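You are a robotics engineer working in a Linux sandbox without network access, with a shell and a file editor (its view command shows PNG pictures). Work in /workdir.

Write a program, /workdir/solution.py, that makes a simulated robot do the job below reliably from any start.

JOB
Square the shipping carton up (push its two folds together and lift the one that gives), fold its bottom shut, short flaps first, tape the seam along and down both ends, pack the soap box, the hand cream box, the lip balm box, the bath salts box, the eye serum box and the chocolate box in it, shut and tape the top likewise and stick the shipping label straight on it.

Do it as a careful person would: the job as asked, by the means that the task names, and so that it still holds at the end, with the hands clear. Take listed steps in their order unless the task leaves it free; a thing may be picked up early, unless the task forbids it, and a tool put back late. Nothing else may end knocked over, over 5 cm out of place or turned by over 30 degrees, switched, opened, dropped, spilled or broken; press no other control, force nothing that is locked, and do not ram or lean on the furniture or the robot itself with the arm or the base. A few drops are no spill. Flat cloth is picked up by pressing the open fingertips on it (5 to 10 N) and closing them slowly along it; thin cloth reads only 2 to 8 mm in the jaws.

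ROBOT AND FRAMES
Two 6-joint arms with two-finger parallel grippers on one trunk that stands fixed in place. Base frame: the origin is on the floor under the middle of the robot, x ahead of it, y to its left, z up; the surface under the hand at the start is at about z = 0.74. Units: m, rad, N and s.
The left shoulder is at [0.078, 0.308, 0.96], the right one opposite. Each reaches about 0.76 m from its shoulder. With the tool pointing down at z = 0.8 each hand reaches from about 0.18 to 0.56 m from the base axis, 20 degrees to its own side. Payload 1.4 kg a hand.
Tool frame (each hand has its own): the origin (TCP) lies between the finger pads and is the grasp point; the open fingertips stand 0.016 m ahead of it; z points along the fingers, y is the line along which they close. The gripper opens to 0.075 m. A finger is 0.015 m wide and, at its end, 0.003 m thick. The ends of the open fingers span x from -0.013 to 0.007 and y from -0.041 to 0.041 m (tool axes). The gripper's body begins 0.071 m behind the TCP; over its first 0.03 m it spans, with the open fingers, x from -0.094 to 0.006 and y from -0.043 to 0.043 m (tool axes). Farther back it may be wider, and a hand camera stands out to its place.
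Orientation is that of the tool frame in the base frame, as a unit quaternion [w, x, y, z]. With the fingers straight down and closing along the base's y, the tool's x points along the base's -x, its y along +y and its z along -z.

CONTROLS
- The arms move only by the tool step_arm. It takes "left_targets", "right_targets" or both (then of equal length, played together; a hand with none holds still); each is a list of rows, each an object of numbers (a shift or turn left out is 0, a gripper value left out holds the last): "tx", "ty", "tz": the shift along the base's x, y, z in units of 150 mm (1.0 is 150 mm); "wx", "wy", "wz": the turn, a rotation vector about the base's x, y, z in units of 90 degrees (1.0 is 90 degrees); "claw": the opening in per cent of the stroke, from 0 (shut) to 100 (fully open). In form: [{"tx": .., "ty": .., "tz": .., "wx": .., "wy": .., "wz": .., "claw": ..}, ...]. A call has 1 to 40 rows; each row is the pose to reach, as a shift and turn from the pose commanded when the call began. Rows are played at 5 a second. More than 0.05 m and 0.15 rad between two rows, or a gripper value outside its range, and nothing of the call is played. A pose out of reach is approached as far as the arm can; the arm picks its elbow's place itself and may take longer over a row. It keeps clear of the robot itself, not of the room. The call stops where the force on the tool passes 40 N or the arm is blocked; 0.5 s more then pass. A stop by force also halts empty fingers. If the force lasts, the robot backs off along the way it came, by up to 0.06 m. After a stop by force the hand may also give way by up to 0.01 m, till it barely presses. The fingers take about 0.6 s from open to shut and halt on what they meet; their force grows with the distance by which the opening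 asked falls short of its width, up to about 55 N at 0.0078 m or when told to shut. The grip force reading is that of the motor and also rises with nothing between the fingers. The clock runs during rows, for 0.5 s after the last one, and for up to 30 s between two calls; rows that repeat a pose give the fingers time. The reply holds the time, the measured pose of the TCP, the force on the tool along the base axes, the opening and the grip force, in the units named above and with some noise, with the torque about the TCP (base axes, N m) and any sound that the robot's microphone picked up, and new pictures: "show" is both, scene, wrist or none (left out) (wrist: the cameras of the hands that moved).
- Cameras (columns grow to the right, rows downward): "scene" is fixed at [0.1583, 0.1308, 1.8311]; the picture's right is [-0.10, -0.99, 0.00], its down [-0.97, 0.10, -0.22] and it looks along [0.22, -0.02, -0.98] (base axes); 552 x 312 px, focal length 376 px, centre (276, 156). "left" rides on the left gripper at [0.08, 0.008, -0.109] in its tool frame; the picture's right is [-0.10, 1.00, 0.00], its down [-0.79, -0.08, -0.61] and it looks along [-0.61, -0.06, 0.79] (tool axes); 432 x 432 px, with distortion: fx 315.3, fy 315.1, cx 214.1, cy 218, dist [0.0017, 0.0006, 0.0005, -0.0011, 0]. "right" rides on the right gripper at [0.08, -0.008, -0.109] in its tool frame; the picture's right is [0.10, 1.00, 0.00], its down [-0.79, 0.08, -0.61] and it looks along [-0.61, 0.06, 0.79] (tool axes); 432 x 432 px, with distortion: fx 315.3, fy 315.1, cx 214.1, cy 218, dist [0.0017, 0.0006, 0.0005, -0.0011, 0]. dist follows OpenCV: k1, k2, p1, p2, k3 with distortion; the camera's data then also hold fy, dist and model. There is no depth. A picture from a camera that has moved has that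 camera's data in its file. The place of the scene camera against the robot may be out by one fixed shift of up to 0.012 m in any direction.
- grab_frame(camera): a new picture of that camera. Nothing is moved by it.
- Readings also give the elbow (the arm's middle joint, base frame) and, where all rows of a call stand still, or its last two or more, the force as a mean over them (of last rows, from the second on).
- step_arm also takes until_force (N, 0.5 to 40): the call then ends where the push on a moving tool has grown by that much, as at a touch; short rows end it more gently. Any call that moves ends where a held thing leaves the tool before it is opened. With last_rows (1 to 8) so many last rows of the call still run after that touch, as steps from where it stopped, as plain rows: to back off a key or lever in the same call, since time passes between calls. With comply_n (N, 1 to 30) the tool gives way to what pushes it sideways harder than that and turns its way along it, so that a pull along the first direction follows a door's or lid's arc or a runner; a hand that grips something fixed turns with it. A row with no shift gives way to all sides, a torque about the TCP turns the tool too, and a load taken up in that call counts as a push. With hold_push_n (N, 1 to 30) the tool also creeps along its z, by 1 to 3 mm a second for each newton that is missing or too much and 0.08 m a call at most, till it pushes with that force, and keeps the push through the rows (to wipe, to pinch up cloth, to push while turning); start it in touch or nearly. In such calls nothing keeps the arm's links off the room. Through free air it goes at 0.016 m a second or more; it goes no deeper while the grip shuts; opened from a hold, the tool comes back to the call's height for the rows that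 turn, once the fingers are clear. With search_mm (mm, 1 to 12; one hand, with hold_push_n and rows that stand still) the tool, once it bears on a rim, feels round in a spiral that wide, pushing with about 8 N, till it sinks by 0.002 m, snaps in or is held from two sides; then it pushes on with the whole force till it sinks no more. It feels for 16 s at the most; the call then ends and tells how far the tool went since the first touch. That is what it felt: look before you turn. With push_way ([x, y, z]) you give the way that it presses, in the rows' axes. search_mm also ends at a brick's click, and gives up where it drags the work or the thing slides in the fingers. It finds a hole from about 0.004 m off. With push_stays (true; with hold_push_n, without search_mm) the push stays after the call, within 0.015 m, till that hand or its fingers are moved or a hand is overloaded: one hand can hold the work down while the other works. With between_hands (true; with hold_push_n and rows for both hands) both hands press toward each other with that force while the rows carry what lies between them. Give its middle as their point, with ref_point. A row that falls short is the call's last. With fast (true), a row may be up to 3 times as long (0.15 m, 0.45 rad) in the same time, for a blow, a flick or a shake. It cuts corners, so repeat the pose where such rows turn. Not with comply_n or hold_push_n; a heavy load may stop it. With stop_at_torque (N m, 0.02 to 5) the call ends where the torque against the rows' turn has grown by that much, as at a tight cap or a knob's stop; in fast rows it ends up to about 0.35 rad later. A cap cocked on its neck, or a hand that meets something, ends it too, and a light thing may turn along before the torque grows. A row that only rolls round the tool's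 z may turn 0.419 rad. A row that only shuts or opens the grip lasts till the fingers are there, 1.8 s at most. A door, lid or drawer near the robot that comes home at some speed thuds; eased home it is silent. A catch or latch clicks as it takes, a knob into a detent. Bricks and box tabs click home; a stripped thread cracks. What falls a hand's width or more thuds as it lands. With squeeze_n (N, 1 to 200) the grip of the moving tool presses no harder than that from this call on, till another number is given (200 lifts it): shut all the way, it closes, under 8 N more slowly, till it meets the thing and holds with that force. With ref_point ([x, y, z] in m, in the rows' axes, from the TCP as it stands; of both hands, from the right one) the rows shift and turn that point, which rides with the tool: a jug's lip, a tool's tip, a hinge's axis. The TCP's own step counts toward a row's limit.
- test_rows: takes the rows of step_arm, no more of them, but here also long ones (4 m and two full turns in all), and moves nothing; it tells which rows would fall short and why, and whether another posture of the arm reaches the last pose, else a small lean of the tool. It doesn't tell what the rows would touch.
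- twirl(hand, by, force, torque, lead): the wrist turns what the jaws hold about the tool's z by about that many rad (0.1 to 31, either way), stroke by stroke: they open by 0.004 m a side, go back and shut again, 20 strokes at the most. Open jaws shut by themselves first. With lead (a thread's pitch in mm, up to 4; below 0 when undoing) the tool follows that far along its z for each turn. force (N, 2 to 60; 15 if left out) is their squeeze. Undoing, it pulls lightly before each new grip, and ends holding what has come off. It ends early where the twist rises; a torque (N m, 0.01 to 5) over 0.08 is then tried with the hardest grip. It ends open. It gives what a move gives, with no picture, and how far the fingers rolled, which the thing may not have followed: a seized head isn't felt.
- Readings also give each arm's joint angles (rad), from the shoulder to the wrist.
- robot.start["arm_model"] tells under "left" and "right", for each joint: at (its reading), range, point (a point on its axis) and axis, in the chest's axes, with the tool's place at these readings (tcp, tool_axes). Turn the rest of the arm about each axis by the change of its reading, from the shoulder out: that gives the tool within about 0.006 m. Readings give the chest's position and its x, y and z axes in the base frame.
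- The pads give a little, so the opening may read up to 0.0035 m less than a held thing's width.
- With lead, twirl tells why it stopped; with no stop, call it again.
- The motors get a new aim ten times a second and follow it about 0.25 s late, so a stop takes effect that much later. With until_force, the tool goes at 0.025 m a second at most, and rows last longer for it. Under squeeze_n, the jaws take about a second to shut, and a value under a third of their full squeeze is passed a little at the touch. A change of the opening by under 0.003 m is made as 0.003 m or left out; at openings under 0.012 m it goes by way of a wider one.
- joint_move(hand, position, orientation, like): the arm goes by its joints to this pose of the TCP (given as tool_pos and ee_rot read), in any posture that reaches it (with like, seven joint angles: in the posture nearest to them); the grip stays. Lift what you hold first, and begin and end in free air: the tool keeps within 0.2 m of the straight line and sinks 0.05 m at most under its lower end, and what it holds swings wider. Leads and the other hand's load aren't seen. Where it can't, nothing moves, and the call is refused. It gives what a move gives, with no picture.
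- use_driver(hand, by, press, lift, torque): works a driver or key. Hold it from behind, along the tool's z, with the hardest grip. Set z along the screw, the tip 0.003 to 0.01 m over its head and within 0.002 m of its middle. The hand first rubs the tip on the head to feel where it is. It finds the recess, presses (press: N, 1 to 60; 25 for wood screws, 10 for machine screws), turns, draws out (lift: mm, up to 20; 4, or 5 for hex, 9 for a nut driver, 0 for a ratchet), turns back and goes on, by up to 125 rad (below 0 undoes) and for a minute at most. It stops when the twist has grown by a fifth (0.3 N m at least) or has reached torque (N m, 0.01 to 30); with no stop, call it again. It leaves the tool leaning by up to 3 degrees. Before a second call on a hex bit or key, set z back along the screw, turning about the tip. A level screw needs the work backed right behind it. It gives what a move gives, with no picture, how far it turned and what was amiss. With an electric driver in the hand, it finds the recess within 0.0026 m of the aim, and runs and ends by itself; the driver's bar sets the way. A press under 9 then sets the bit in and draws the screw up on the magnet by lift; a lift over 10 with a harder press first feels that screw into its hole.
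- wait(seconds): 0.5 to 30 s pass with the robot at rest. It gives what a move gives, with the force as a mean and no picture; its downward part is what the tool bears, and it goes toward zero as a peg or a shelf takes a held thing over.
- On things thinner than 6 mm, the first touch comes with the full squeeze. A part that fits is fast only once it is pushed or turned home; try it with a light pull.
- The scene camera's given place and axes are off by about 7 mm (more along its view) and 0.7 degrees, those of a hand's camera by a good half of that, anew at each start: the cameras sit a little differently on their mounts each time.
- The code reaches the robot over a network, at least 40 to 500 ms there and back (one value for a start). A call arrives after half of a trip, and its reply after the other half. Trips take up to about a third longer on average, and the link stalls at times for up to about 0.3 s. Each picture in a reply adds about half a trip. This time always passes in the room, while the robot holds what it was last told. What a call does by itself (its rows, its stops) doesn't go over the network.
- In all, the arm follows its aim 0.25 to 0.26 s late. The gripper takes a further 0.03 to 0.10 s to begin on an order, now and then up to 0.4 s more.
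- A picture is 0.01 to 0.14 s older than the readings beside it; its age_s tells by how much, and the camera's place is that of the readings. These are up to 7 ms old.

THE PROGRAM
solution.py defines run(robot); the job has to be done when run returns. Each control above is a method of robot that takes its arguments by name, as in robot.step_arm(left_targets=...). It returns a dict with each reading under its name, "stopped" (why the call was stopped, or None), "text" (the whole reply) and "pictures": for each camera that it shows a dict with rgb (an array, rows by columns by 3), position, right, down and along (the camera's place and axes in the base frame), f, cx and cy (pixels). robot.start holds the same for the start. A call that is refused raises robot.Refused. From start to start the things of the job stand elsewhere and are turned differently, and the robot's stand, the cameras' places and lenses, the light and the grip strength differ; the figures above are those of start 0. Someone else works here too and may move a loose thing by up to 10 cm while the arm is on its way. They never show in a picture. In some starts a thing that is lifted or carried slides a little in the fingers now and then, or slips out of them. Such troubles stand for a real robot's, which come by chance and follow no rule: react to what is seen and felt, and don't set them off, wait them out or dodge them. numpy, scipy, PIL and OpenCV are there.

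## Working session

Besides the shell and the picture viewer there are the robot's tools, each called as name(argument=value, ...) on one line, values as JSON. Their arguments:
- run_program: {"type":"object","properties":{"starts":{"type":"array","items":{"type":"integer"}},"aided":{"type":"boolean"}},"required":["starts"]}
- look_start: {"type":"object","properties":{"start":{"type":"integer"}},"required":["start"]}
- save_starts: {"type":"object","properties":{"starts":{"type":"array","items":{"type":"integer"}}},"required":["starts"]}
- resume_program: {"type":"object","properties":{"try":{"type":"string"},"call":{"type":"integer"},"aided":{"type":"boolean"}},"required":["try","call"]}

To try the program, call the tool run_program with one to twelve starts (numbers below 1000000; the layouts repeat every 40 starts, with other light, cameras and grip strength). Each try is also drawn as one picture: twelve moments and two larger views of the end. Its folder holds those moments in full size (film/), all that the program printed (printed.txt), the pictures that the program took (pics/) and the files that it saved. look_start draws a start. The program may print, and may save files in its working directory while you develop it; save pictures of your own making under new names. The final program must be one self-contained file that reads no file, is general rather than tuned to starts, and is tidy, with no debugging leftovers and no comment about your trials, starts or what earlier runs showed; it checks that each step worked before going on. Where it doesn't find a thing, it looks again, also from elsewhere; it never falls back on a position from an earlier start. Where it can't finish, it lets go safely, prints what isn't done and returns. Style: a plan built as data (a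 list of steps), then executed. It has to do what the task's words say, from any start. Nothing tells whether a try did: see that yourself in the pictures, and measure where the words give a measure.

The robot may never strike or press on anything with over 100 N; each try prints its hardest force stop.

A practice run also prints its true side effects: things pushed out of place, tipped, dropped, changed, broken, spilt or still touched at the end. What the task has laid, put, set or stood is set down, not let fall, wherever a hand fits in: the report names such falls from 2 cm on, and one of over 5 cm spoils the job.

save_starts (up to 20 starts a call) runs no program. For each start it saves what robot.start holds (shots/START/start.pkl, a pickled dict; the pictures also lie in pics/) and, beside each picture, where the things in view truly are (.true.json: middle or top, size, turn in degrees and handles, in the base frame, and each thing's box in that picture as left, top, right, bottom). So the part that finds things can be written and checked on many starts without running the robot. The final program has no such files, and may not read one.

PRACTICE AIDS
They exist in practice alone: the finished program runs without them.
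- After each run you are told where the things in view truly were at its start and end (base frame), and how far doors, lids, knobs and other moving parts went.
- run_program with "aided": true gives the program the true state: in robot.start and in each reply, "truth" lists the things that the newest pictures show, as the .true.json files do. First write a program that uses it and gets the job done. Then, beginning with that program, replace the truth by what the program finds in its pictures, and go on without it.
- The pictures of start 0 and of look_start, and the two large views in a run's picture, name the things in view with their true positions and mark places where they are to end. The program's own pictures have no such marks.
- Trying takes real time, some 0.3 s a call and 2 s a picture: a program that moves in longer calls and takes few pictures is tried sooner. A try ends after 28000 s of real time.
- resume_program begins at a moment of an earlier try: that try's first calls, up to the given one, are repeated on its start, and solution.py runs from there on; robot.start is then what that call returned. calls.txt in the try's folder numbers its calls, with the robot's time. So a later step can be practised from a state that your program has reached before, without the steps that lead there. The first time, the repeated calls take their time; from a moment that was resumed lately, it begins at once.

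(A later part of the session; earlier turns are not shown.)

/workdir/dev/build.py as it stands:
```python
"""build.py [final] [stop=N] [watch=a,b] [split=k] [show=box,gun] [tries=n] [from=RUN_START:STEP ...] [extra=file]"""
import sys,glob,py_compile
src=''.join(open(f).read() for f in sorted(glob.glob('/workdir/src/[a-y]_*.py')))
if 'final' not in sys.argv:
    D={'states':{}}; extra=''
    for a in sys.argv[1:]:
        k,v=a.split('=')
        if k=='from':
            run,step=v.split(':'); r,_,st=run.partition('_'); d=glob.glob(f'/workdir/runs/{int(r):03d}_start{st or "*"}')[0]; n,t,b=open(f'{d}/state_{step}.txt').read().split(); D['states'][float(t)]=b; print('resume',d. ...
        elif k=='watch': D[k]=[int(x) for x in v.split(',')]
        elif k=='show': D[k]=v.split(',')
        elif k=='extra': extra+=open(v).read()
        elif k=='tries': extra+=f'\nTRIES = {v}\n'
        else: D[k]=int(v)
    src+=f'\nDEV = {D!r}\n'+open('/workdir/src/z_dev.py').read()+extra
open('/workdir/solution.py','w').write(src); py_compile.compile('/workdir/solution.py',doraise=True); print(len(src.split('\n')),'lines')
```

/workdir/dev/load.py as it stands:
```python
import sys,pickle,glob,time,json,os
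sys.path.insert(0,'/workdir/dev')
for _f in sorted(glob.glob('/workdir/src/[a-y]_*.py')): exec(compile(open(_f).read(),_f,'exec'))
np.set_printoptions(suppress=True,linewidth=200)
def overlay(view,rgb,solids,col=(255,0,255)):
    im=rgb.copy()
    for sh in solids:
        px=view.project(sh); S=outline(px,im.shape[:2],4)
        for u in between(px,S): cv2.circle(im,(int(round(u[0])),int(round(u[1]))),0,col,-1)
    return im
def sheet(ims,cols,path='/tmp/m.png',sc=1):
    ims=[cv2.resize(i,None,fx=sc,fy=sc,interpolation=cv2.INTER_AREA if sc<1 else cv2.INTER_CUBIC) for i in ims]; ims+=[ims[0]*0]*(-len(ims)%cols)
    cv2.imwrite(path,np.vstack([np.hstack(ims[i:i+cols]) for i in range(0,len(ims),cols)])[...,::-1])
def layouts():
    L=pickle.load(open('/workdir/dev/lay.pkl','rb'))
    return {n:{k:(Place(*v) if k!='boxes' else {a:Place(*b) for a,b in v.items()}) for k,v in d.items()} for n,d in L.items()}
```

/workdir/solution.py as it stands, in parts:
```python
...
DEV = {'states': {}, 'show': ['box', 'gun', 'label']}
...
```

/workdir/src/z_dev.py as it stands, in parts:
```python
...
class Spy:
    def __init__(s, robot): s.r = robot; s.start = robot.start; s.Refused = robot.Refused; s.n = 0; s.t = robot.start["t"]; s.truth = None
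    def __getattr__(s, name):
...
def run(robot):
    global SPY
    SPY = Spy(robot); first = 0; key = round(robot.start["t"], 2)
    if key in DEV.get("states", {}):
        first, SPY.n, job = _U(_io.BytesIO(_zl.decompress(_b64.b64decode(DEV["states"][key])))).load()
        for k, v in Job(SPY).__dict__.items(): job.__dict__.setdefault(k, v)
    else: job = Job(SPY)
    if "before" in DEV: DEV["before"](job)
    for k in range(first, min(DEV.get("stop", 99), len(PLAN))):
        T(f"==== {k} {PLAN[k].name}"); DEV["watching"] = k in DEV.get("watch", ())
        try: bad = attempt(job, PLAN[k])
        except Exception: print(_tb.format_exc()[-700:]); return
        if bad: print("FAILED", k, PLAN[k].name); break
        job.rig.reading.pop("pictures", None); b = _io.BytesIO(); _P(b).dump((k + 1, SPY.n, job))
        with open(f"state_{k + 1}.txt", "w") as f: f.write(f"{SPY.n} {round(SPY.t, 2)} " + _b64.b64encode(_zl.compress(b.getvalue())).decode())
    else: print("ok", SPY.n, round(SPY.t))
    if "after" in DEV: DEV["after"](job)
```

run_program(starts=[13,8,24,20,6,34], aided=true)

```text
start 13: the program ran to its end; ended at 3 s after 2 calls; force stops 0; side effects: none; picture: runs/060_start13/film.png
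truly, at the start (base frame, m): shipping carton middle [0.485, 0.11, 0.742], turned -90.0 degrees; soap box middle [0.39, 0.31, 0.754], turned -86.0 degrees; shipping carton inside top [0.443, 0.11, 0.818], turned -90.0 degrees; hand cream box middle [0.39, 0.405, 0.755], turned -95.0 degrees; lip balm box middle [0.512, 0.31, 0.752], turned -93.0 degrees; bath salts box middle [0.512, 0.405, 0.756], turned -84.0 degrees; eye serum box middle [0.634, 0.31, 0.756], turned -88.0 degrees; chocolate box middle [0.634, 0.405, 0.751], turned -94.0 degrees; shipping label middle [0.47, -0.41, 0.815], turned -90.0 degrees; shipping carton back bottom flap middle [0.399, -0.04, 0.751], turned to 0.0 degrees (shut 90.0, open 0.0); shipping carton front bottom flap middle [0.399, 0.11, 0.742], turned to 0.0 degrees (shut 90.0, open 0.0); shipping carton left bottom flap middle [0.403, 0.145, 0.748], turned to 0.0 degrees (shut 90.0, open 0.0); shipping carton back wall middle [0.485, -0.04, 0.751], turned to 178.0 degrees (shut 90.0, open 0.0); shipping carton left wall middle [0.485, 0.145, 0.748], turned to 2.0 degrees (shut 90.0, open 0.0); shipping carton back top flap middle [0.571, -0.04, 0.751], turned to 0.0 degrees (shut 90.0, open 0.0); shipping carton front top flap middle [0.571, 0.11, 0.742], turned to 0.0 degrees (shut 90.0, open 0.0)
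truly, at the end (base frame, m): shipping carton middle [0.485, 0.11, 0.742], turned -90.0 degrees; soap box middle [0.39, 0.31, 0.754], turned -86.0 degrees; shipping carton inside top [0.443, 0.11, 0.818], turned -90.0 degrees; hand cream box middle [0.39, 0.405, 0.755], turned -95.0 degrees; lip balm box middle [0.512, 0.31, 0.752], turned -93.0 degrees; bath salts box middle [0.512, 0.405, 0.756], turned -84.0 degrees; eye serum box middle [0.634, 0.31, 0.756], turned -88.0 degrees; chocolate box middle [0.634, 0.405, 0.751], turned -94.0 degrees; shipping label middle [0.47, -0.41, 0.815], turned -90.0 degrees; shipping carton left bottom flap middle [0.403, 0.145, 0.748], turned to 0.0 degrees (shut 90.0, open 0.0); shipping carton front bottom flap middle [0.399, 0.11, 0.742], turned to 0.0 degrees (shut 90.0, open 0.0); shipping carton right bottom flap middle [0.403, -0.075, 0.744], turned to -0.0 degrees (shut 90.0, open 0.0); shipping carton back bottom flap middle [0.399, -0.04, 0.751], turned to 0.0 degrees (shut 90.0, open 0.0); shipping carton left wall middle [0.485, 0.145, 0.748], turned to 2.0 degrees (shut 90.0, open 0.0)
truly, parts that move: shipping carton back bottom flap turns from 90 (shut) to 0 (open) degrees: 0 at the start, 0 to 0 on the way, 0 at the end; shipping carton front bottom flap turns from 90 (shut) to 0 (open) degrees: 0 at the start, 0 to 0 on the way, 0 at the end; shipping carton left bottom flap turns from 90 (shut) to 0 (open) degrees: 0 at the start, 0 to 0 on the way, 0 at the end; shipping carton back wall turns from 90 (shut) to 0 (open) degrees: 178 at the start, 178 to 178 on the way, 178 at the end; shipping carton left wall turns from 90 (shut) to 0 (open) degrees: 2 at the start, 2 to 2 on the way, 2 at the end; shipping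 carton back top flap turns from 90 (shut) to 0 (open) degrees: 0 at the start, 0 to 0 on the way, 0 at the end; shipping carton front top flap turns from 90 (shut) to 0 (open) degrees: 0 at the start, 0 to 0 on the way, 0 at the end; shipping carton right bottom flap turns from 90 (shut) to 0 (open) degrees: -0 at the start, -0 to -0 on the way, -0 at the end
 = attempt(job, PLAN[k])
               ~~~~~~~^^^^^^^^^^^^^^
  File "solution.py", line 1056, in attempt
    step.action(job, *step.arguments)
    ~~~~~~~~~~~^^^^^^^^^^^^^^^^^^^^^^
  File "solution.py", line 814, in calibrate
    views = look_for_flat(job)
  File "solution.py", line 802, in look_for_flat
    views = [rig.view(hand) for hand in HANDS]
             ~~~~~~~~^^^^^^
  File "solution.py", line 380, in view
    picture = self.take(self.robot.grab_frame(camera=hand))["pictures"][hand]
                        ~~~~~~~~~~~~~~~~~~~~~^^^^^^^^^^^^^
  File "solution.py", line 1104, in call
    s.n += 1; s.t = rep["t"]; s.truth = rep.get("truth")
                    ~~~^^^^^
KeyError: 't'

start 8: the program ran to its end; ended at 4 s after 2 calls; force stops 0; side effects: none; picture: runs/060_start8/film.png
truly, at the start (base frame, m): shipping carton middle [0.471, 0.225, 0.742], turned -83.0 degrees; soap box middle [0.407, 0.404, 0.754], turned -78.0 degrees; hand cream box middle [0.37, 0.532, 0.755], turned -74.0 degrees; lip balm box middle [0.522, 0.413, 0.752], turned -108.0 degrees; bath salts box middle [0.531, 0.547, 0.756], turned -106.0 degrees; eye serum box middle [0.625, 0.405, 0.756], turned -90.0 degrees; chocolate box middle [0.678, 0.488, 0.751], turned -66.0 degrees; shipping label middle [0.41, -0.317, 0.815], turned -89.0 degrees; shipping carton back bottom flap middle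 [0.404, 0.066, 0.751], turned to 0.0 degrees (shut 90.0, open 0.0); shipping carton left bottom flap middle [0.385, 0.25, 0.748], turned to 0.0 degrees (shut 90.0, open 0.0); shipping carton front bottom flap middle [0.386, 0.215, 0.742], turned to 0.0 degrees (shut 90.0, open 0.0); shipping carton back wall middle [0.49, 0.077, 0.751], turned to 178.0 degrees (shut 90.0, open 0.0); shipping carton left wall middle [0.467, 0.26, 0.748], turned to 2.0 degrees (shut 90.0, open 0.0); blue tape gun middle [0.485, -0.108, 0.769], turned 0.0 degrees; shipping carton left top flap middle [0.549, 0.27, 0.748], turned to 0.0 degrees (shut 90.0, open 0.0); shipping carton back top flap middle [0.575, 0.087, 0.751], turned to 0.0 degrees (shut 90.0, open 0.0)
truly, at the end (base frame, m): shipping carton middle [0.471, 0.225, 0.742], turned -83.0 degrees; soap box middle [0.407, 0.404, 0.754], turned -78.0 degrees; shipping carton inside top [0.43, 0.22, 0.818], turned -83.0 degrees; hand cream box middle [0.37, 0.532, 0.755], turned -74.0 degrees; lip balm box middle [0.522, 0.413, 0.752], turned -108.0 degrees; bath salts box middle [0.531, 0.547, 0.756], turned -106.0 degrees; eye serum box middle [0.625, 0.405, 0.756], turned -90.0 degrees; chocolate box middle [0.678, 0.488, 0.751], turned -66.0 degrees; shipping label middle [0.41, -0.317, 0.815], turned -89.0 degrees; shipping carton left bottom flap middle [0.385, 0.25, 0.748], turned to 0.0 degrees (shut 90.0, open 0.0); shipping carton front bottom flap middle [0.386, 0.215, 0.742], turned to 0.0 degrees (shut 90.0, open 0.0); label feeder middle [0.436, -0.317, 0.777], turned -89.0 degrees; shipping carton back bottom flap middle [0.404, 0.066, 0.751], turned to 0.0 degrees (shut 90.0, open 0.0); shipping carton left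 wall middle [0.467, 0.26, 0.748], turned to 2.0 degrees (shut 90.0, open 0.0); shipping carton right bottom flap middle [0.412, 0.032, 0.744], turned to -0.0 degrees (shut 90.0, open 0.0)
truly, parts that move: shipping carton back bottom flap turns from 90 (shut) to 0 (open) degrees: 0 at the start, 0 to 0 on the way, 0 at the end; shipping carton left bottom flap turns from 90 (shut) to 0 (open) degrees: 0 at the start, 0 to 0 on the way, 0 at the end; shipping carton front bottom flap turns from 90 (shut) to 0 (open) degrees: 0 at the start, 0 to 0 on the way, 0 at the end; shipping carton back wall turns from 90 (shut) to 0 (open) degrees: 178 at the start, 178 to 178 on the way, 178 at the end; shipping carton left wall turns from 90 (shut) to 0 (open) degrees: 2 at the start, 2 to 2 on the way, 2 at the end; shipping carton left top flap turns from 90 (shut) to 0 (open) degrees: 0 at the start, 0 to 0 on the way, 0 at the end; shipping carton back top flap turns from 90 (shut) to 0 (open) degrees: 0 at the start, 0 to 0 on the way, 0 at the end; shipping carton right bottom flap turns from 90 (shut) to 0 (open) degrees: -0 at the start, -0 to -0 on the way, -0 at the end
 = attempt(job, PLAN[k])
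               ~~~~~~~^^^^^^^^^^^^^^
  File "solution.py", line 1056, in attempt
    step.action(job, *step.arguments)
    ~~~~~~~~~~~^^^^^^^^^^^^^^^^^^^^^^
  File "solution.py", line 814, in calibrate
    views = look_for_flat(job)
  File "solution.py", line 802, in look_for_flat
    views = [rig.view(hand) for hand in HANDS]
             ~~~~~~~~^^^^^^
  File "solution.py", line 380, in view
    picture = self.take(self.robot.grab_frame(camera=hand))["pictures"][hand]
                        ~~~~~~~~~~~~~~~~~~~~~^^^^^^^^^^^^^
  File "solution.py", line 1104, in call
    s.n += 1; s.t = rep["t"]; s.truth = rep.get("truth")
                    ~~~^^^^^
KeyError: 't'

start 24: the program ran to its end; ended at 3 s after 2 calls; force stops 0; side effects: none; picture: runs/060_start24/film.png
truly, at the start (base frame, m): shipping carton middle [0.439, 0.121, 0.742], turned -127.0 degrees; soap box middle [0.268, 0.345, 0.754], turned -103.0 degrees; shipping carton inside top [0.406, 0.147, 0.818], turned -127.0 degrees; hand cream box middle [0.268, 0.435, 0.755], turned -78.0 degrees; lip balm box middle [0.39, 0.38, 0.752], turned -104.0 degrees; bath salts box middle [0.42, 0.486, 0.756], turned -77.0 degrees; eye serum box middle [0.545, 0.405, 0.756], turned -80.0 degrees; chocolate box middle [0.535, 0.502, 0.751], turned -80.0 degrees; shipping carton back bottom flap middle [0.28, 0.054, 0.751], turned to 0.0 degrees (shut 90.0, open 0.0); shipping carton back wall middle [0.348, 0.002, 0.751], turned to 178.0 degrees (shut 90.0, open 0.0); shipping carton back top flap middle [0.417, -0.051, 0.751], turned to 0.0 degrees (shut 90.0, open 0.0); shipping carton front bottom flap middle [0.37, 0.173, 0.742], turned to 0.0 degrees (shut 90.0, open 0.0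); shipping carton left bottom flap middle [0.395, 0.199, 0.748], turned to 0.0 degrees (shut 90.0, open 0.0); blue tape gun middle [0.392, -0.204, 0.769], turned -4.0 degrees; shipping carton left wall middle [0.46, 0.149, 0.748], turned to 2.0 degrees (shut 90.0, open 0.0); shipping carton front top flap middle [0.508, 0.069, 0.742], turned to 0.0 degrees (shut 90.0, open 0.0)
truly, at the end (base frame, m): shipping carton middle [0.439, 0.121, 0.742], turned -127.0 degrees; soap box middle [0.268, 0.345, 0.754], turned -103.0 degrees; shipping carton inside top [0.406, 0.147, 0.818], turned -127.0 degrees; hand cream box middle [0.268, 0.435, 0.755], turned -78.0 degrees; lip balm box middle [0.39, 0.38, 0.752], turned -104.0 degrees; bath salts box middle [0.42, 0.486, 0.756], turned -77.0 degrees; eye serum box middle [0.545, 0.405, 0.756], turned -80.0 degrees; chocolate box middle [0.535, 0.502, 0.751], turned -80.0 degrees; shipping label middle [0.365, -0.361, 0.815], turned -94.0 degrees; label feeder middle [0.391, -0.363, 0.777], turned -94.0 degrees; blue tape gun middle [0.392, -0.204, 0.769], turned -4.0 degrees; shipping carton back bottom flap middle [0.28, 0.054, 0.751], turned to 0.0 degrees (shut 90.0, open 0.0); shipping carton front bottom flap middle [0.37, 0.173, 0.742], turned to 0.0 degrees (shut 90.0, open 0.0); shipping carton right bottom flap middle [0.262, 0.024, 0.744], turned to -0.0 degrees (shut 90.0, open 0.0); shipping carton left bottom flap middle [0.395, 0.199, 0.748], turned to 0.0 degrees (shut 90.0, open 0.0); shipping carton right wall middle [0.327, -0.026, 0.744], turned to 2.0 degrees (shut 90.0, open 0.0)
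truly, parts that move: shipping carton back bottom flap turns from 90 (shut) to 0 (open) degrees: 0 at the start, 0 to 0 on the way, 0 at the end; shipping carton back wall turns from 90 (shut) to 0 (open) degrees: 178 at the start, 178 to 178 on the way, 178 at the end; shipping carton back top flap turns from 90 (shut) to 0 (open) degrees: 0 at the start, 0 to 0 on the way, 0 at the end; shipping carton front bottom flap turns from 90 (shut) to 0 (open) degrees: 0 at the start, 0 to 0 on the way, 0 at the end; shipping carton left bottom flap turns from 90 (shut) to 0 (open) degrees: 0 at the start, 0 to 0 on the way, 0 at the end; shipping carton left wall turns from 90 (shut) to 0 (open) degrees: 2 at the start, 2 to 2 on the way, 2 at the end; shipping carton front top flap turns from 90 (shut) to 0 (open) degrees: 0 at the start, 0 to 0 on the way, 0 at the end; shipping carton right bottom flap turns from 90 (shut) to 0 (open) degrees: -0 at the start, -0 to -0 on the way, -0 at the end
 = attempt(job, PLAN[k])
               ~~~~~~~^^^^^^^^^^^^^^
  File "solution.py", line 1056, in attempt
    step.action(job, *step.arguments)
    ~~~~~~~~~~~^^^^^^^^^^^^^^^^^^^^^^
  File "solution.py", line 814, in calibrate
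    views = look_for_flat(job)
  File "solution.py", line 802, in look_for_flat
    views = [rig.view(hand) for hand in HANDS]
             ~~~~~~~~^^^^^^
  File "solution.py", line 380, in view
    picture = self.take(self.robot.grab_frame(camera=hand))["pictures"][hand]
                        ~~~~~~~~~~~~~~~~~~~~~^^^^^^^^^^^^^
  File "solution.py", line 1104, in call
    s.n += 1; s.t = rep["t"]; s.truth = rep.get("truth")
                    ~~~^^^^^
KeyError: 't'

start 20: the program ran to its end; ended at 3 s after 2 calls; force stops 0; side effects: none; picture: runs/060_start20/film.png
truly, at the start (base frame, m): shipping carton middle [0.318, 0.065, 0.742], turned -72.0 degrees; soap box middle [0.282, 0.264, 0.754], turned -70.0 degrees; shipping carton inside top [0.278, 0.052, 0.818], turned -72.0 degrees; hand cream box middle [0.277, 0.354, 0.755], turned -76.0 degrees; lip balm box middle [0.384, 0.268, 0.752], turned -95.0 degrees; bath salts box middle [0.4, 0.352, 0.756], turned -86.0 degrees; eye serum box middle [0.517, 0.264, 0.756], turned -73.0 degrees; chocolate box middle [0.504, 0.382, 0.751], turned -114.0 degrees; shipping label middle [0.312, -0.482, 0.815], turned -91.0 degrees; shipping carton front bottom flap middle [0.236, 0.038, 0.742], turned to 0.0 degrees (shut 90.0, open 0.0); shipping carton back bottom flap middle [0.282, -0.104, 0.751], turned to 0.0 degrees (shut 90.0, open 0.0); shipping carton left bottom flap middle [0.229, 0.073, 0.748], turned to 0.0 degrees (shut 90.0, open 0.0); shipping carton back wall middle [0.364, -0.078, 0.751], turned to 178.0 degrees (shut 90.0, open 0.0); shipping carton left wall middle [0.308, 0.098, 0.748], turned to 2.0 degrees (shut 90.0, open 0.0); shipping carton left top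 flap middle [0.386, 0.123, 0.748], turned to 0.0 degrees (shut 90.0, open 0.0); shipping carton front top flap middle [0.401, 0.091, 0.742], turned to 0.0 degrees (shut 90.0, open 0.0)
truly, at the end (base frame, m): shipping carton middle [0.318, 0.065, 0.742], turned -72.0 degrees; soap box middle [0.282, 0.264, 0.754], turned -70.0 degrees; shipping carton inside top [0.278, 0.052, 0.818], turned -72.0 degrees; hand cream box middle [0.277, 0.354, 0.755], turned -76.0 degrees; lip balm box middle [0.384, 0.268, 0.752], turned -95.0 degrees; bath salts box middle [0.4, 0.352, 0.756], turned -86.0 degrees; eye serum box middle [0.517, 0.264, 0.756], turned -73.0 degrees; chocolate box middle [0.504, 0.382, 0.751], turned -114.0 degrees; shipping label middle [0.312, -0.482, 0.815], turned -91.0 degrees; shipping carton right bottom flap middle [0.296, -0.137, 0.744], turned to -0.0 degrees (shut 90.0, open 0.0); shipping carton back bottom flap middle [0.282, -0.104, 0.751], turned to 0.0 degrees (shut 90.0, open 0.0); shipping carton left bottom flap middle [0.229, 0.073, 0.748], turned to 0.0 degrees (shut 90.0, open 0.0); shipping carton left wall middle [0.308, 0.098, 0.748], turned to 2.0 degrees (shut 90.0, open 0.0); shipping carton front bottom flap middle [0.236, 0.038, 0.742], turned to 0.0 degrees (shut 90.0, open 0.0); blue tape gun middle [0.414, -0.286, 0.769], turned 6.0 degrees; shipping carton back wall middle [0.364, -0.078, 0.751], turned to 178.0 degrees (shut 90.0, open 0.0)
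truly, parts that move: shipping carton front bottom flap turns from 90 (shut) to 0 (open) degrees: 0 at the start, 0 to 0 on the way, 0 at the end; shipping carton back bottom flap turns from 90 (shut) to 0 (open) degrees: 0 at the start, 0 to 0 on the way, 0 at the end; shipping carton left bottom flap turns from 90 (shut) to 0 (open) degrees: 0 at the start, 0 to 0 on the way, 0 at the end; shipping carton back wall turns from 90 (shut) to 0 (open) degrees: 178 at the start, 178 to 178 on the way, 178 at the end; shipping carton left wall turns from 90 (shut) to 0 (open) degrees: 2 at the start, 2 to 2 on the way, 2 at the end; shipping carton left top flap turns from 90 (shut) to 0 (open) degrees: 0 at the start, 0 to 0 on the way, 0 at the end; shipping carton front top flap turns from 90 (shut) to 0 (open) degrees: 0 at the start, 0 to 0 on the way, 0 at the end; shipping carton right bottom flap turns from 90 (shut) to 0 (open) degrees: -0 at the start, -0 to -0 on the way, -0 at the end
 = attempt(job, PLAN[k])
               ~~~~~~~^^^^^^^^^^^^^^
  File "solution.py", line 1056, in attempt
    step.action(job, *step.arguments)
    ~~~~~~~~~~~^^^^^^^^^^^^^^^^^^^^^^
  File "solution.py", line 814, in calibrate
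    views = look_for_flat(job)
  File "solution.py", line 802, in look_for_flat
    views = [rig.view(hand) for hand in HANDS]
             ~~~~~~~~^^^^^^
  File "solution.py", line 380, in view
    picture = self.take(self.robot.grab_frame(camera=hand))["pictures"][hand]
                        ~~~~~~~~~~~~~~~~~~~~~^^^^^^^^^^^^^
  File "solution.py", line 1104, in call
    s.n += 1; s.t = rep["t"]; s.truth = rep.get("truth")
                    ~~~^^^^^
KeyError: 't'

start 6: the program ran to its end; ended at 4 s after 2 calls; force stops 0; side effects: none; picture: runs/060_start6/film.png
truly, at the start (base frame, m): shipping carton middle [0.541, 0.154, 0.742], turned -81.0 degrees; soap box middle [0.387, 0.334, 0.754], turned -61.0 degrees; shipping carton inside top [0.5, 0.147, 0.818], turned -81.0 degrees; hand cream box middle [0.373, 0.449, 0.755], turned -96.0 degrees; lip balm box middle [0.49, 0.336, 0.752], turned -106.0 degrees; bath salts box middle [0.531, 0.489, 0.756], turned -76.0 degrees; eye serum box middle [0.62, 0.399, 0.756], turned -88.0 degrees; chocolate box middle [0.666, 0.49, 0.751], turned -112.0 degrees; shipping label middle [0.534, -0.374, 0.815], turned -89.0 degrees; shipping carton back bottom flap middle [0.48, -0.008, 0.751], turned to 0.0 degrees (shut 90.0, open 0.0); shipping carton front bottom flap middle [0.456, 0.14, 0.742], turned to 0.0 degrees (shut 90.0, open 0.0); shipping carton right bottom flap middle [0.49, -0.042, 0.744], turned to -0.0 degrees (shut 90.0, open 0.0); shipping carton left bottom flap middle [0.454, 0.175, 0.748], turned to 0.0 degrees (shut 90.0, open 0.0); shipping carton back wall middle [0.565, 0.006, 0.751], turned to 178.0 degrees (shut 90.0, open 0.0); shipping carton left wall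 middle [0.536, 0.188, 0.748], turned to 2.0 degrees (shut 90.0, open 0.0); blue tape gun middle [0.536, -0.211, 0.769], turned 6.0 degrees
truly, at the end (base frame, m): shipping carton middle [0.541, 0.154, 0.742], turned -81.0 degrees; soap box middle [0.387, 0.334, 0.754], turned -61.0 degrees; shipping carton inside top [0.5, 0.147, 0.818], turned -81.0 degrees; hand cream box middle [0.373, 0.449, 0.755], turned -96.0 degrees; lip balm box middle [0.49, 0.336, 0.752], turned -106.0 degrees; bath salts box middle [0.531, 0.489, 0.756], turned -76.0 degrees; eye serum box middle [0.62, 0.399, 0.756], turned -88.0 degrees; chocolate box middle [0.666, 0.49, 0.751], turned -112.0 degrees; shipping label middle [0.534, -0.374, 0.815], turned -89.0 degrees; shipping carton left bottom flap middle [0.454, 0.175, 0.748], turned to 0.0 degrees (shut 90.0, open 0.0); shipping carton front bottom flap middle [0.456, 0.14, 0.742], turned to 0.0 degrees (shut 90.0, open 0.0)
truly, parts that move: shipping carton back bottom flap turns from 90 (shut) to 0 (open) degrees: 0 at the start, 0 to 0 on the way, 0 at the end; shipping carton front bottom flap turns from 90 (shut) to 0 (open) degrees: 0 at the start, 0 to 0 on the way, 0 at the end; shipping carton right bottom flap turns from 90 (shut) to 0 (open) degrees: -0 at the start, -0 to -0 on the way, -0 at the end; shipping carton left bottom flap turns from 90 (shut) to 0 (open) degrees: 0 at the start, 0 to 0 on the way, 0 at the end; shipping carton back wall turns from 90 (shut) to 0 (open) degrees: 178 at the start, 178 to 178 on the way, 178 at the end; shipping carton left wall turns from 90 (shut) to 0 (open) degrees: 2 at the start, 2 to 2 on the way, 2 at the end
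 = attempt(job, PLAN[k])
               ~~~~~~~^^^^^^^^^^^^^^
  File "solution.py", line 1056, in attempt
    step.action(job, *step.arguments)
    ~~~~~~~~~~~^^^^^^^^^^^^^^^^^^^^^^
  File "solution.py", line 814, in calibrate
    views = look_for_flat(job)
  File "solution.py", line 802, in look_for_flat
    views = [rig.view(hand) for hand in HANDS]
             ~~~~~~~~^^^^^^
  File "solution.py", line 380, in view
    picture = self.take(self.robot.grab_frame(camera=hand))["pictures"][hand]
                        ~~~~~~~~~~~~~~~~~~~~~^^^^^^^^^^^^^
  File "solution.py", line 1104, in call
    s.n += 1; s.t = rep["t"]; s.truth = rep.get("truth")
                    ~~~^^^^^
KeyError: 't'

start 34: the program ran to its end; ended at 3 s after 2 calls; force stops 0; side effects: none; picture: runs/060_start34/film.png
truly, at the start (base frame, m): shipping carton middle [0.354, 0.054, 0.742], turned -76.0 degrees; soap box middle [0.316, 0.227, 0.754], turned -87.0 degrees; shipping carton inside top [0.313, 0.044, 0.818], turned -76.0 degrees; hand cream box middle [0.276, 0.3, 0.755], turned -86.0 degrees; lip balm box middle [0.457, 0.24, 0.752], turned -99.0 degrees; bath salts box middle [0.423, 0.326, 0.756], turned -105.0 degrees; eye serum box middle [0.536, 0.172, 0.756], turned -99.0 degrees; chocolate box middle [0.568, 0.31, 0.751], turned -122.0 degrees; shipping label middle [0.392, -0.525, 0.815], turned -76.0 degrees; shipping carton front bottom flap middle [0.271, 0.033, 0.742], turned to 0.0 degrees (shut 90.0, open 0.0); shipping carton back bottom flap middle [0.306, -0.112, 0.751], turned to 0.0 degrees (shut 90.0, open 0.0); shipping carton left bottom flap middle [0.266, 0.068, 0.748], turned to 0.0 degrees (shut 90.0, open 0.0); shipping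 carton back wall middle [0.39, -0.092, 0.751], turned to 178.0 degrees (shut 90.0, open 0.0); shipping carton left wall middle [0.346, 0.088, 0.748], turned to 2.0 degrees (shut 90.0, open 0.0); shipping carton left top flap middle [0.426, 0.107, 0.748], turned to 0.0 degrees (shut 90.0, open 0.0); shipping carton front top flap middle [0.438, 0.074, 0.742], turned to 0.0 degrees (shut 90.0, open 0.0)
truly, at the end (base frame, m): shipping carton middle [0.354, 0.054, 0.742], turned -76.0 degrees; soap box middle [0.316, 0.227, 0.754], turned -87.0 degrees; shipping carton inside top [0.313, 0.044, 0.818], turned -76.0 degrees; hand cream box middle [0.276, 0.3, 0.755], turned -86.0 degrees; lip balm box middle [0.457, 0.24, 0.752], turned -99.0 degrees; bath salts box middle [0.423, 0.326, 0.756], turned -105.0 degrees; eye serum box middle [0.536, 0.172, 0.756], turned -99.0 degrees; chocolate box middle [0.568, 0.31, 0.751], turned -122.0 degrees; shipping label middle [0.392, -0.525, 0.815], turned -76.0 degrees; shipping carton back bottom flap middle [0.306, -0.112, 0.751], turned to 0.0 degrees (shut 90.0, open 0.0); shipping carton right bottom flap middle [0.318, -0.146, 0.744], turned to -0.0 degrees (shut 90.0, open 0.0); shipping carton left bottom flap middle [0.266, 0.068, 0.748], turned to 0.0 degrees (shut 90.0, open 0.0); shipping carton left wall middle [0.346, 0.088, 0.748], turned to 2.0 degrees (shut 90.0, open 0.0); shipping carton front bottom flap middle [0.271, 0.033, 0.742], turned to 0.0 degrees (shut 90.0, open 0.0); blue tape gun middle [0.39, -0.343, 0.769], turned 10.0 degrees; shipping carton back wall middle [0.39, -0.092, 0.751], turned to 178.0 degrees (shut 90.0, open 0.0)
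truly, parts that move: shipping carton front bottom flap turns from 90 (shut) to 0 (open) degrees: 0 at the start, 0 to 0 on the way, 0 at the end; shipping carton back bottom flap turns from 90 (shut) to 0 (open) degrees: 0 at the start, 0 to 0 on the way, 0 at the end; shipping carton left bottom flap turns from 90 (shut) to 0 (open) degrees: 0 at the start, 0 to 0 on the way, 0 at the end; shipping carton back wall turns from 90 (shut) to 0 (open) degrees: 178 at the start, 178 to 178 on the way, 178 at the end; shipping carton left wall turns from 90 (shut) to 0 (open) degrees: 2 at the start, 2 to 2 on the way, 2 at the end; shipping carton left top flap turns from 90 (shut) to 0 (open) degrees: 0 at the start, 0 to 0 on the way, 0 at the end; shipping carton front top flap turns from 90 (shut) to 0 (open) degrees: 0 at the start, 0 to 0 on the way, 0 at the end; shipping carton right bottom flap turns from 90 (shut) to 0 (open) degrees: -0 at the start, -0 to -0 on the way, -0 at the end
 = attempt(job, PLAN[k])
               ~~~~~~~^^^^^^^^^^^^^^
  File "solution.py", line 1056, in attempt
    step.action(job, *step.arguments)
    ~~~~~~~~~~~^^^^^^^^^^^^^^^^^^^^^^
  File "solution.py", line 814, in calibrate
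    views = look_for_flat(job)
  File "solution.py", line 802, in look_for_flat
    views = [rig.view(hand) for hand in HANDS]
             ~~~~~~~~^^^^^^
  File "solution.py", line 380, in view
    picture = self.take(self.robot.grab_frame(camera=hand))["pictures"][hand]
                        ~~~~~~~~~~~~~~~~~~~~~^^^^^^^^^^^^^
  File "solution.py", line 1104, in call
    s.n += 1; s.t = rep["t"]; s.truth = rep.get("truth")
                    ~~~^^^^^
KeyError: 't'
```

```bash
cd /workdir; sed -i 's/s.t = rep\["t"\]; s.truth/s.t = rep.get("t", s.t); s.truth/; s/print(_tb.format_exc()\[-700:\])/T(_tb.format_exc()); print(_tb.format_exc()[-150:])/' src/z_dev.py; python3 - <<'EOF'
s=open('/workdir/src/z_dev.py').read()
s=s.replace('''first = 0; key = round(robot.start["t"], 2)''','''first = 0; key = next(iter(DEV["states"]), None)''').replace('s.t = robot.start["t"]','s.t = robot.start.get("t", 0)')
s=s.replace('''        first, SPY.n, job = _U''','''        key = min(DEV["states"], key=lambda t: abs(t - robot.start.get("t", t)))
        first, SPY.n, job = _U''')
open('/workdir/src/z_dev.py','w').write(s)
EOF
python3 dev/build.py show=box,gun,label tries=1
```

```text
1154 lines
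```

run_program(starts=[8], aided=true)

```text
start 8: the program ran to its end; ended at 70 s after 34 calls; force stops 0; side effects: none; picture: runs/061_start8/film.png
truly, at the start (base frame, m): shipping carton middle [0.471, 0.225, 0.742], turned -83.0 degrees; soap box middle [0.407, 0.404, 0.754], turned -78.0 degrees; hand cream box middle [0.37, 0.532, 0.755], turned -74.0 degrees; lip balm box middle [0.522, 0.413, 0.752], turned -108.0 degrees; bath salts box middle [0.531, 0.547, 0.756], turned -106.0 degrees; eye serum box middle [0.625, 0.405, 0.756], turned -90.0 degrees; chocolate box middle [0.678, 0.488, 0.751], turned -66.0 degrees; shipping label middle [0.41, -0.317, 0.815], turned -89.0 degrees; shipping carton back bottom flap middle [0.404, 0.066, 0.751], turned to 0.0 degrees (shut 90.0, open 0.0); shipping carton left bottom flap middle [0.385, 0.25, 0.748], turned to 0.0 degrees (shut 90.0, open 0.0); shipping carton front bottom flap middle [0.386, 0.215, 0.742], turned to 0.0 degrees (shut 90.0, open 0.0); shipping carton back wall middle [0.49, 0.077, 0.751], turned to 178.0 degrees (shut 90.0, open 0.0); shipping carton left wall middle [0.467, 0.26, 0.748], turned to 2.0 degrees (shut 90.0, open 0.0); blue tape gun middle [0.485, -0.108, 0.769], turned 0.0 degrees; shipping carton left top flap middle [0.549, 0.27, 0.748], turned to 0.0 degrees (shut 90.0, open 0.0); shipping carton back top flap middle [0.575, 0.087, 0.751], turned to 0.0 degrees (shut 90.0, open 0.0)
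truly, at the end (base frame, m): shipping carton middle [0.471, 0.225, 0.742], turned -83.0 degrees; soap box middle [0.407, 0.404, 0.754], turned -78.0 degrees; hand cream box middle [0.37, 0.532, 0.755], turned -74.0 degrees; lip balm box middle [0.522, 0.413, 0.752], turned -108.0 degrees; bath salts box middle [0.531, 0.547, 0.756], turned -106.0 degrees; eye serum box middle [0.625, 0.405, 0.756], turned -90.0 degrees; chocolate box middle [0.678, 0.488, 0.751], turned -66.0 degrees; shipping label middle [0.41, -0.317, 0.815], turned -89.0 degrees; blue tape gun middle [0.485, -0.108, 0.769], turned 0.0 degrees; label feeder middle [0.436, -0.317, 0.777], turned -89.0 degrees; shipping carton right bottom flap middle [0.412, 0.032, 0.744], turned to -0.0 degrees (shut 90.0, open 0.0); shipping carton back bottom flap middle [0.404, 0.066, 0.751], turned to 0.0 degrees (shut 90.0, open 0.0); shipping carton left bottom flap middle [0.385, 0.25, 0.748], turned to 0.0 degrees (shut 90.0, open 0.0); shipping carton right wall middle [0.494, 0.041, 0.744], turned to 2.0 degrees (shut 90.0, open 0.0); shipping carton left wall middle [0.467, 0.26, 0.748], turned to 2.0 degrees (shut 90.0, open 0.0); shipping carton front bottom flap middle [0.386, 0.215, 0.742], turned to 0.0 degrees (shut 90.0, open 0.0)
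truly, parts that move: shipping carton back bottom flap turns from 90 (shut) to 0 (open) degrees: 0 at the start, 0 to 0 on the way, 0 at the end; shipping carton left bottom flap turns from 90 (shut) to 0 (open) degrees: 0 at the start, 0 to 0 on the way, 0 at the end; shipping carton front bottom flap turns from 90 (shut) to 0 (open) degrees: 0 at the start, 0 to 0 on the way, 0 at the end; shipping carton back wall turns from 90 (shut) to 0 (open) degrees: 178 at the start, 178 to 178 on the way, 178 at the end; shipping carton left wall turns from 90 (shut) to 0 (open) degrees: 2 at the start, 2 to 2 on the way, 2 at the end; shipping carton left top flap turns from 90 (shut) to 0 (open) degrees: 0 at the start, 0 to 0 on the way, 0 at the end; shipping carton back top flap turns from 90 (shut) to 0 (open) degrees: 0 at the start, 0 to 0 on the way, 0 at the end; shipping carton right bottom flap turns from 90 (shut) to 0 (open) degrees: -0 at the start, -0 to -0 on the way, -0 at the end
find the things: not all the things are to be seen
FAILED 1 find the things
```

```bash
cd /workdir; d=$(ls -d runs/* | tail -1); cut -c1-210 $d/trace.txt | awk '/==== 1/{f=1} f||/arms|fit/'
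```

```text
==== 0 calibrate the arms
    fit [0.467 0.153 4.487] share 0.34 n 82
    arms [0.479 0.152 7.22 ] share 0.95 n 1280 [ 0.6  0.5 -0.8 -1.9  0.1  2.4] [-0.2  0.7 -0.4  3.4 -1.8  0.5]
==== 1 find the things
[20] t=53 | l [0.346 0.508 0.993] e[ 1 -1 -0] r1 F[-1 -1 -1] op75 | r [ 0.362 -0.189  1.023] e[ 1 -0 -2] r1 F[-2 -1 -1] op75 
[21] left t=53 C[0.471, 0.225, 0.742] y-83 t0 soap[0.407, 0.404, 0.754] y-78.0 t90 in[0.43, 0.22, 0.818] hand[0.37, 0.532, 0.755] y-74.0 t90 lip[0.522, 0.413, 0.752] y-108.0 t90 bath[0.531, 0.547, 0.756] y-106.
[22] right t=53 C[0.471, 0.225, 0.742] y-83 t0 soap[0.407, 0.404, 0.754] y-78.0 t90 hand[0.37, 0.532, 0.755] y-74.0 t90 lip[0.522, 0.413, 0.752] y-108.0 t90 bath[0.531, 0.547, 0.756] y-106.0 t90 eye[0.625, 0.40
[23] t=56 | l [0.468 0.414 1.012] e[ 0 -1  1] r1 F[-6 -1 -4] op75 | r [ 0.409 -0.144  1.029] e[ 4  2 -1] r1 F[2 1 1] op75 
[24] left t=56 C[0.471, 0.225, 0.742] y-83 t0 soap[0.407, 0.404, 0.754] y-78.0 t90 hand[0.37, 0.532, 0.755] y-74.0 t90 lip[0.522, 0.413, 0.752] y-108.0 t90 bath[0.531, 0.547, 0.756] y-106.0 t90 eye[0.625, 0.405
[25] right t=56 C[0.471, 0.225, 0.742] y-83 t0 soap[0.407, 0.404, 0.754] y-78.0 t90 hand[0.37, 0.532, 0.755] y-74.0 t90 lip[0.522, 0.413, 0.752] y-108.0 t90 bath[0.531, 0.547, 0.756] y-106.0 t90 eye[0.625, 0.40
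    fit [ 0.4    0.406 12.913] share 0.53 n 29
    fit [ 0.368  0.535 16.231] share 0.78 n 51
    fit [  0.525   0.414 -16.848] share 0.86 n 73
    fit [  0.533   0.549 -16.184] share 0.92 n 91
    fit [ 0.628  0.407 -0.012] share 0.95 n 74
    fit [ 0.683  0.491 25.011] share 1.07 n 49
    fit [ 0.484 -0.106 -0.95 ] share 1.00 n 139
    fit [ 0.409 -0.314  1.761] share 1.00 n 87
[26] t=60 | l [0.358 0.529 1.007] e[ 4 -1 -2] r0 F[2 1 2] op75 | r [ 0.334 -0.266  1.047] e[ 0 -1 -2] r0 F[1 1 2] op75 
[27] left t=60 C[0.471, 0.225, 0.742] y-83 t0 soap[0.407, 0.404, 0.754] y-78.0 t90 hand[0.37, 0.532, 0.755] y-74.0 t90 lip[0.522, 0.413, 0.752] y-108.0 t90 bath[0.531, 0.547, 0.756] y-106.0 t90 eye[0.625, 0.405
[28] right t=60 C[0.471, 0.225, 0.742] y-83 t0 soap[0.407, 0.404, 0.754] y-78.0 t90 hand[0.37, 0.532, 0.755] y-74.0 t90 lip[0.522, 0.413, 0.752] y-108.0 t90 bath[0.531, 0.547, 0.756] y-106.0 t90 eye[0.625, 0.40
    fit [ 0.405  0.407 12.89 ] share 0.57 n 61
    fit [ 0.369  0.533 16.407] share 0.84 n 87
    fit [  0.525   0.414 -16.943] share 0.90 n 108
    fit [  0.533   0.55  -16.454] share 0.98 n 142
    fit [0.628 0.407 0.354] share 0.97 n 107
    fit [ 0.682  0.492 24.643] share 1.04 n 85
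    fit [ 0.485 -0.107 -0.674] share 0.99 n 201
    fit [ 0.409 -0.315  2.618] share 0.89 n 138
[29] t=64 | l [0.523 0.446 0.99 ] e[-0 -0  5] r1 F[-3 -0 -2] op75 | r [ 0.454 -0.182  1.016] e[6 2 1] r2 F[-2  0 -0] op75 
[30] left t=64 C[0.471, 0.225, 0.742] y-83 t0 soap[0.407, 0.404, 0.754] y-78.0 t90 hand[0.37, 0.532, 0.755] y-74.0 t90 lip[0.522, 0.413, 0.752] y-108.0 t90 bath[0.531, 0.547, 0.756] y-106.0 t90 eye[0.625, 0.405
[31] right t=64 C[0.471, 0.225, 0.742] y-83 t0 soap[0.407, 0.404, 0.754] y-78.0 t90 hand[0.37, 0.532, 0.755] y-74.0 t90 lip[0.522, 0.413, 0.752] y-108.0 t90 bath[0.531, 0.547, 0.756] y-106.0 t90 eye[0.625, 0.40
    fit [ 0.401  0.406 12.828] share 0.55 n 70
    fit [ 0.369  0.533 16.407] share 0.84 n 87
    fit [  0.525   0.414 -17.045] share 0.93 n 160
    fit [  0.533   0.549 -16.194] share 0.96 n 172
    fit [0.628 0.406 0.117] share 0.97 n 154
    fit [ 0.682  0.49  24.549] share 1.02 n 135
    fit [ 0.484 -0.107 -0.687] share 0.97 n 282
    fit [ 0.409 -0.315  2.618] share 0.89 n 138
[32] t=69 | l [0.3   0.469 0.994] e[ 1 -1  1] r1 F[3 1 0] op75 | r [ 0.333 -0.145  1.002] e[2 2 0] r0 F[1 0 1] op75 
[33] left t=69 C[0.471, 0.225, 0.742] y-83 t0 soap[0.407, 0.404, 0.754] y-78.0 t90 hand[0.37, 0.532, 0.755] y-74.0 t90 lip[0.522, 0.413, 0.752] y-108.0 t90 bath[0.531, 0.547, 0.756] y-106.0 t90 eye[0.625, 0.405
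[34] right t=69 C[0.471, 0.225, 0.742] y-83 t0 soap[0.407, 0.404, 0.754] y-78.0 t90 hand[0.37, 0.532, 0.755] y-74.0 t90 lip[0.522, 0.413, 0.752] y-108.0 t90 bath[0.531, 0.547, 0.756] y-106.0 t90 eye[0.625, 0.40
    fit [ 0.405  0.407 12.488] share 0.49 n 95
    fit [ 0.368  0.535 15.039] share 0.86 n 137
    fit [  0.525   0.414 -17.037] share 0.89 n 173
    fit [  0.533   0.549 -16.279] share 0.93 n 204
    fit [ 0.628  0.407 -0.054] share 0.98 n 170
    fit [ 0.682  0.49  24.549] share 1.02 n 135
    fit [ 0.483 -0.107 -0.728] share 0.98 n 358
    fit [ 0.409 -0.314  1.695] share 0.84 n 160
PRINT find the things: not all the things are to be seen
PRINT FAILED 1 find the things
```

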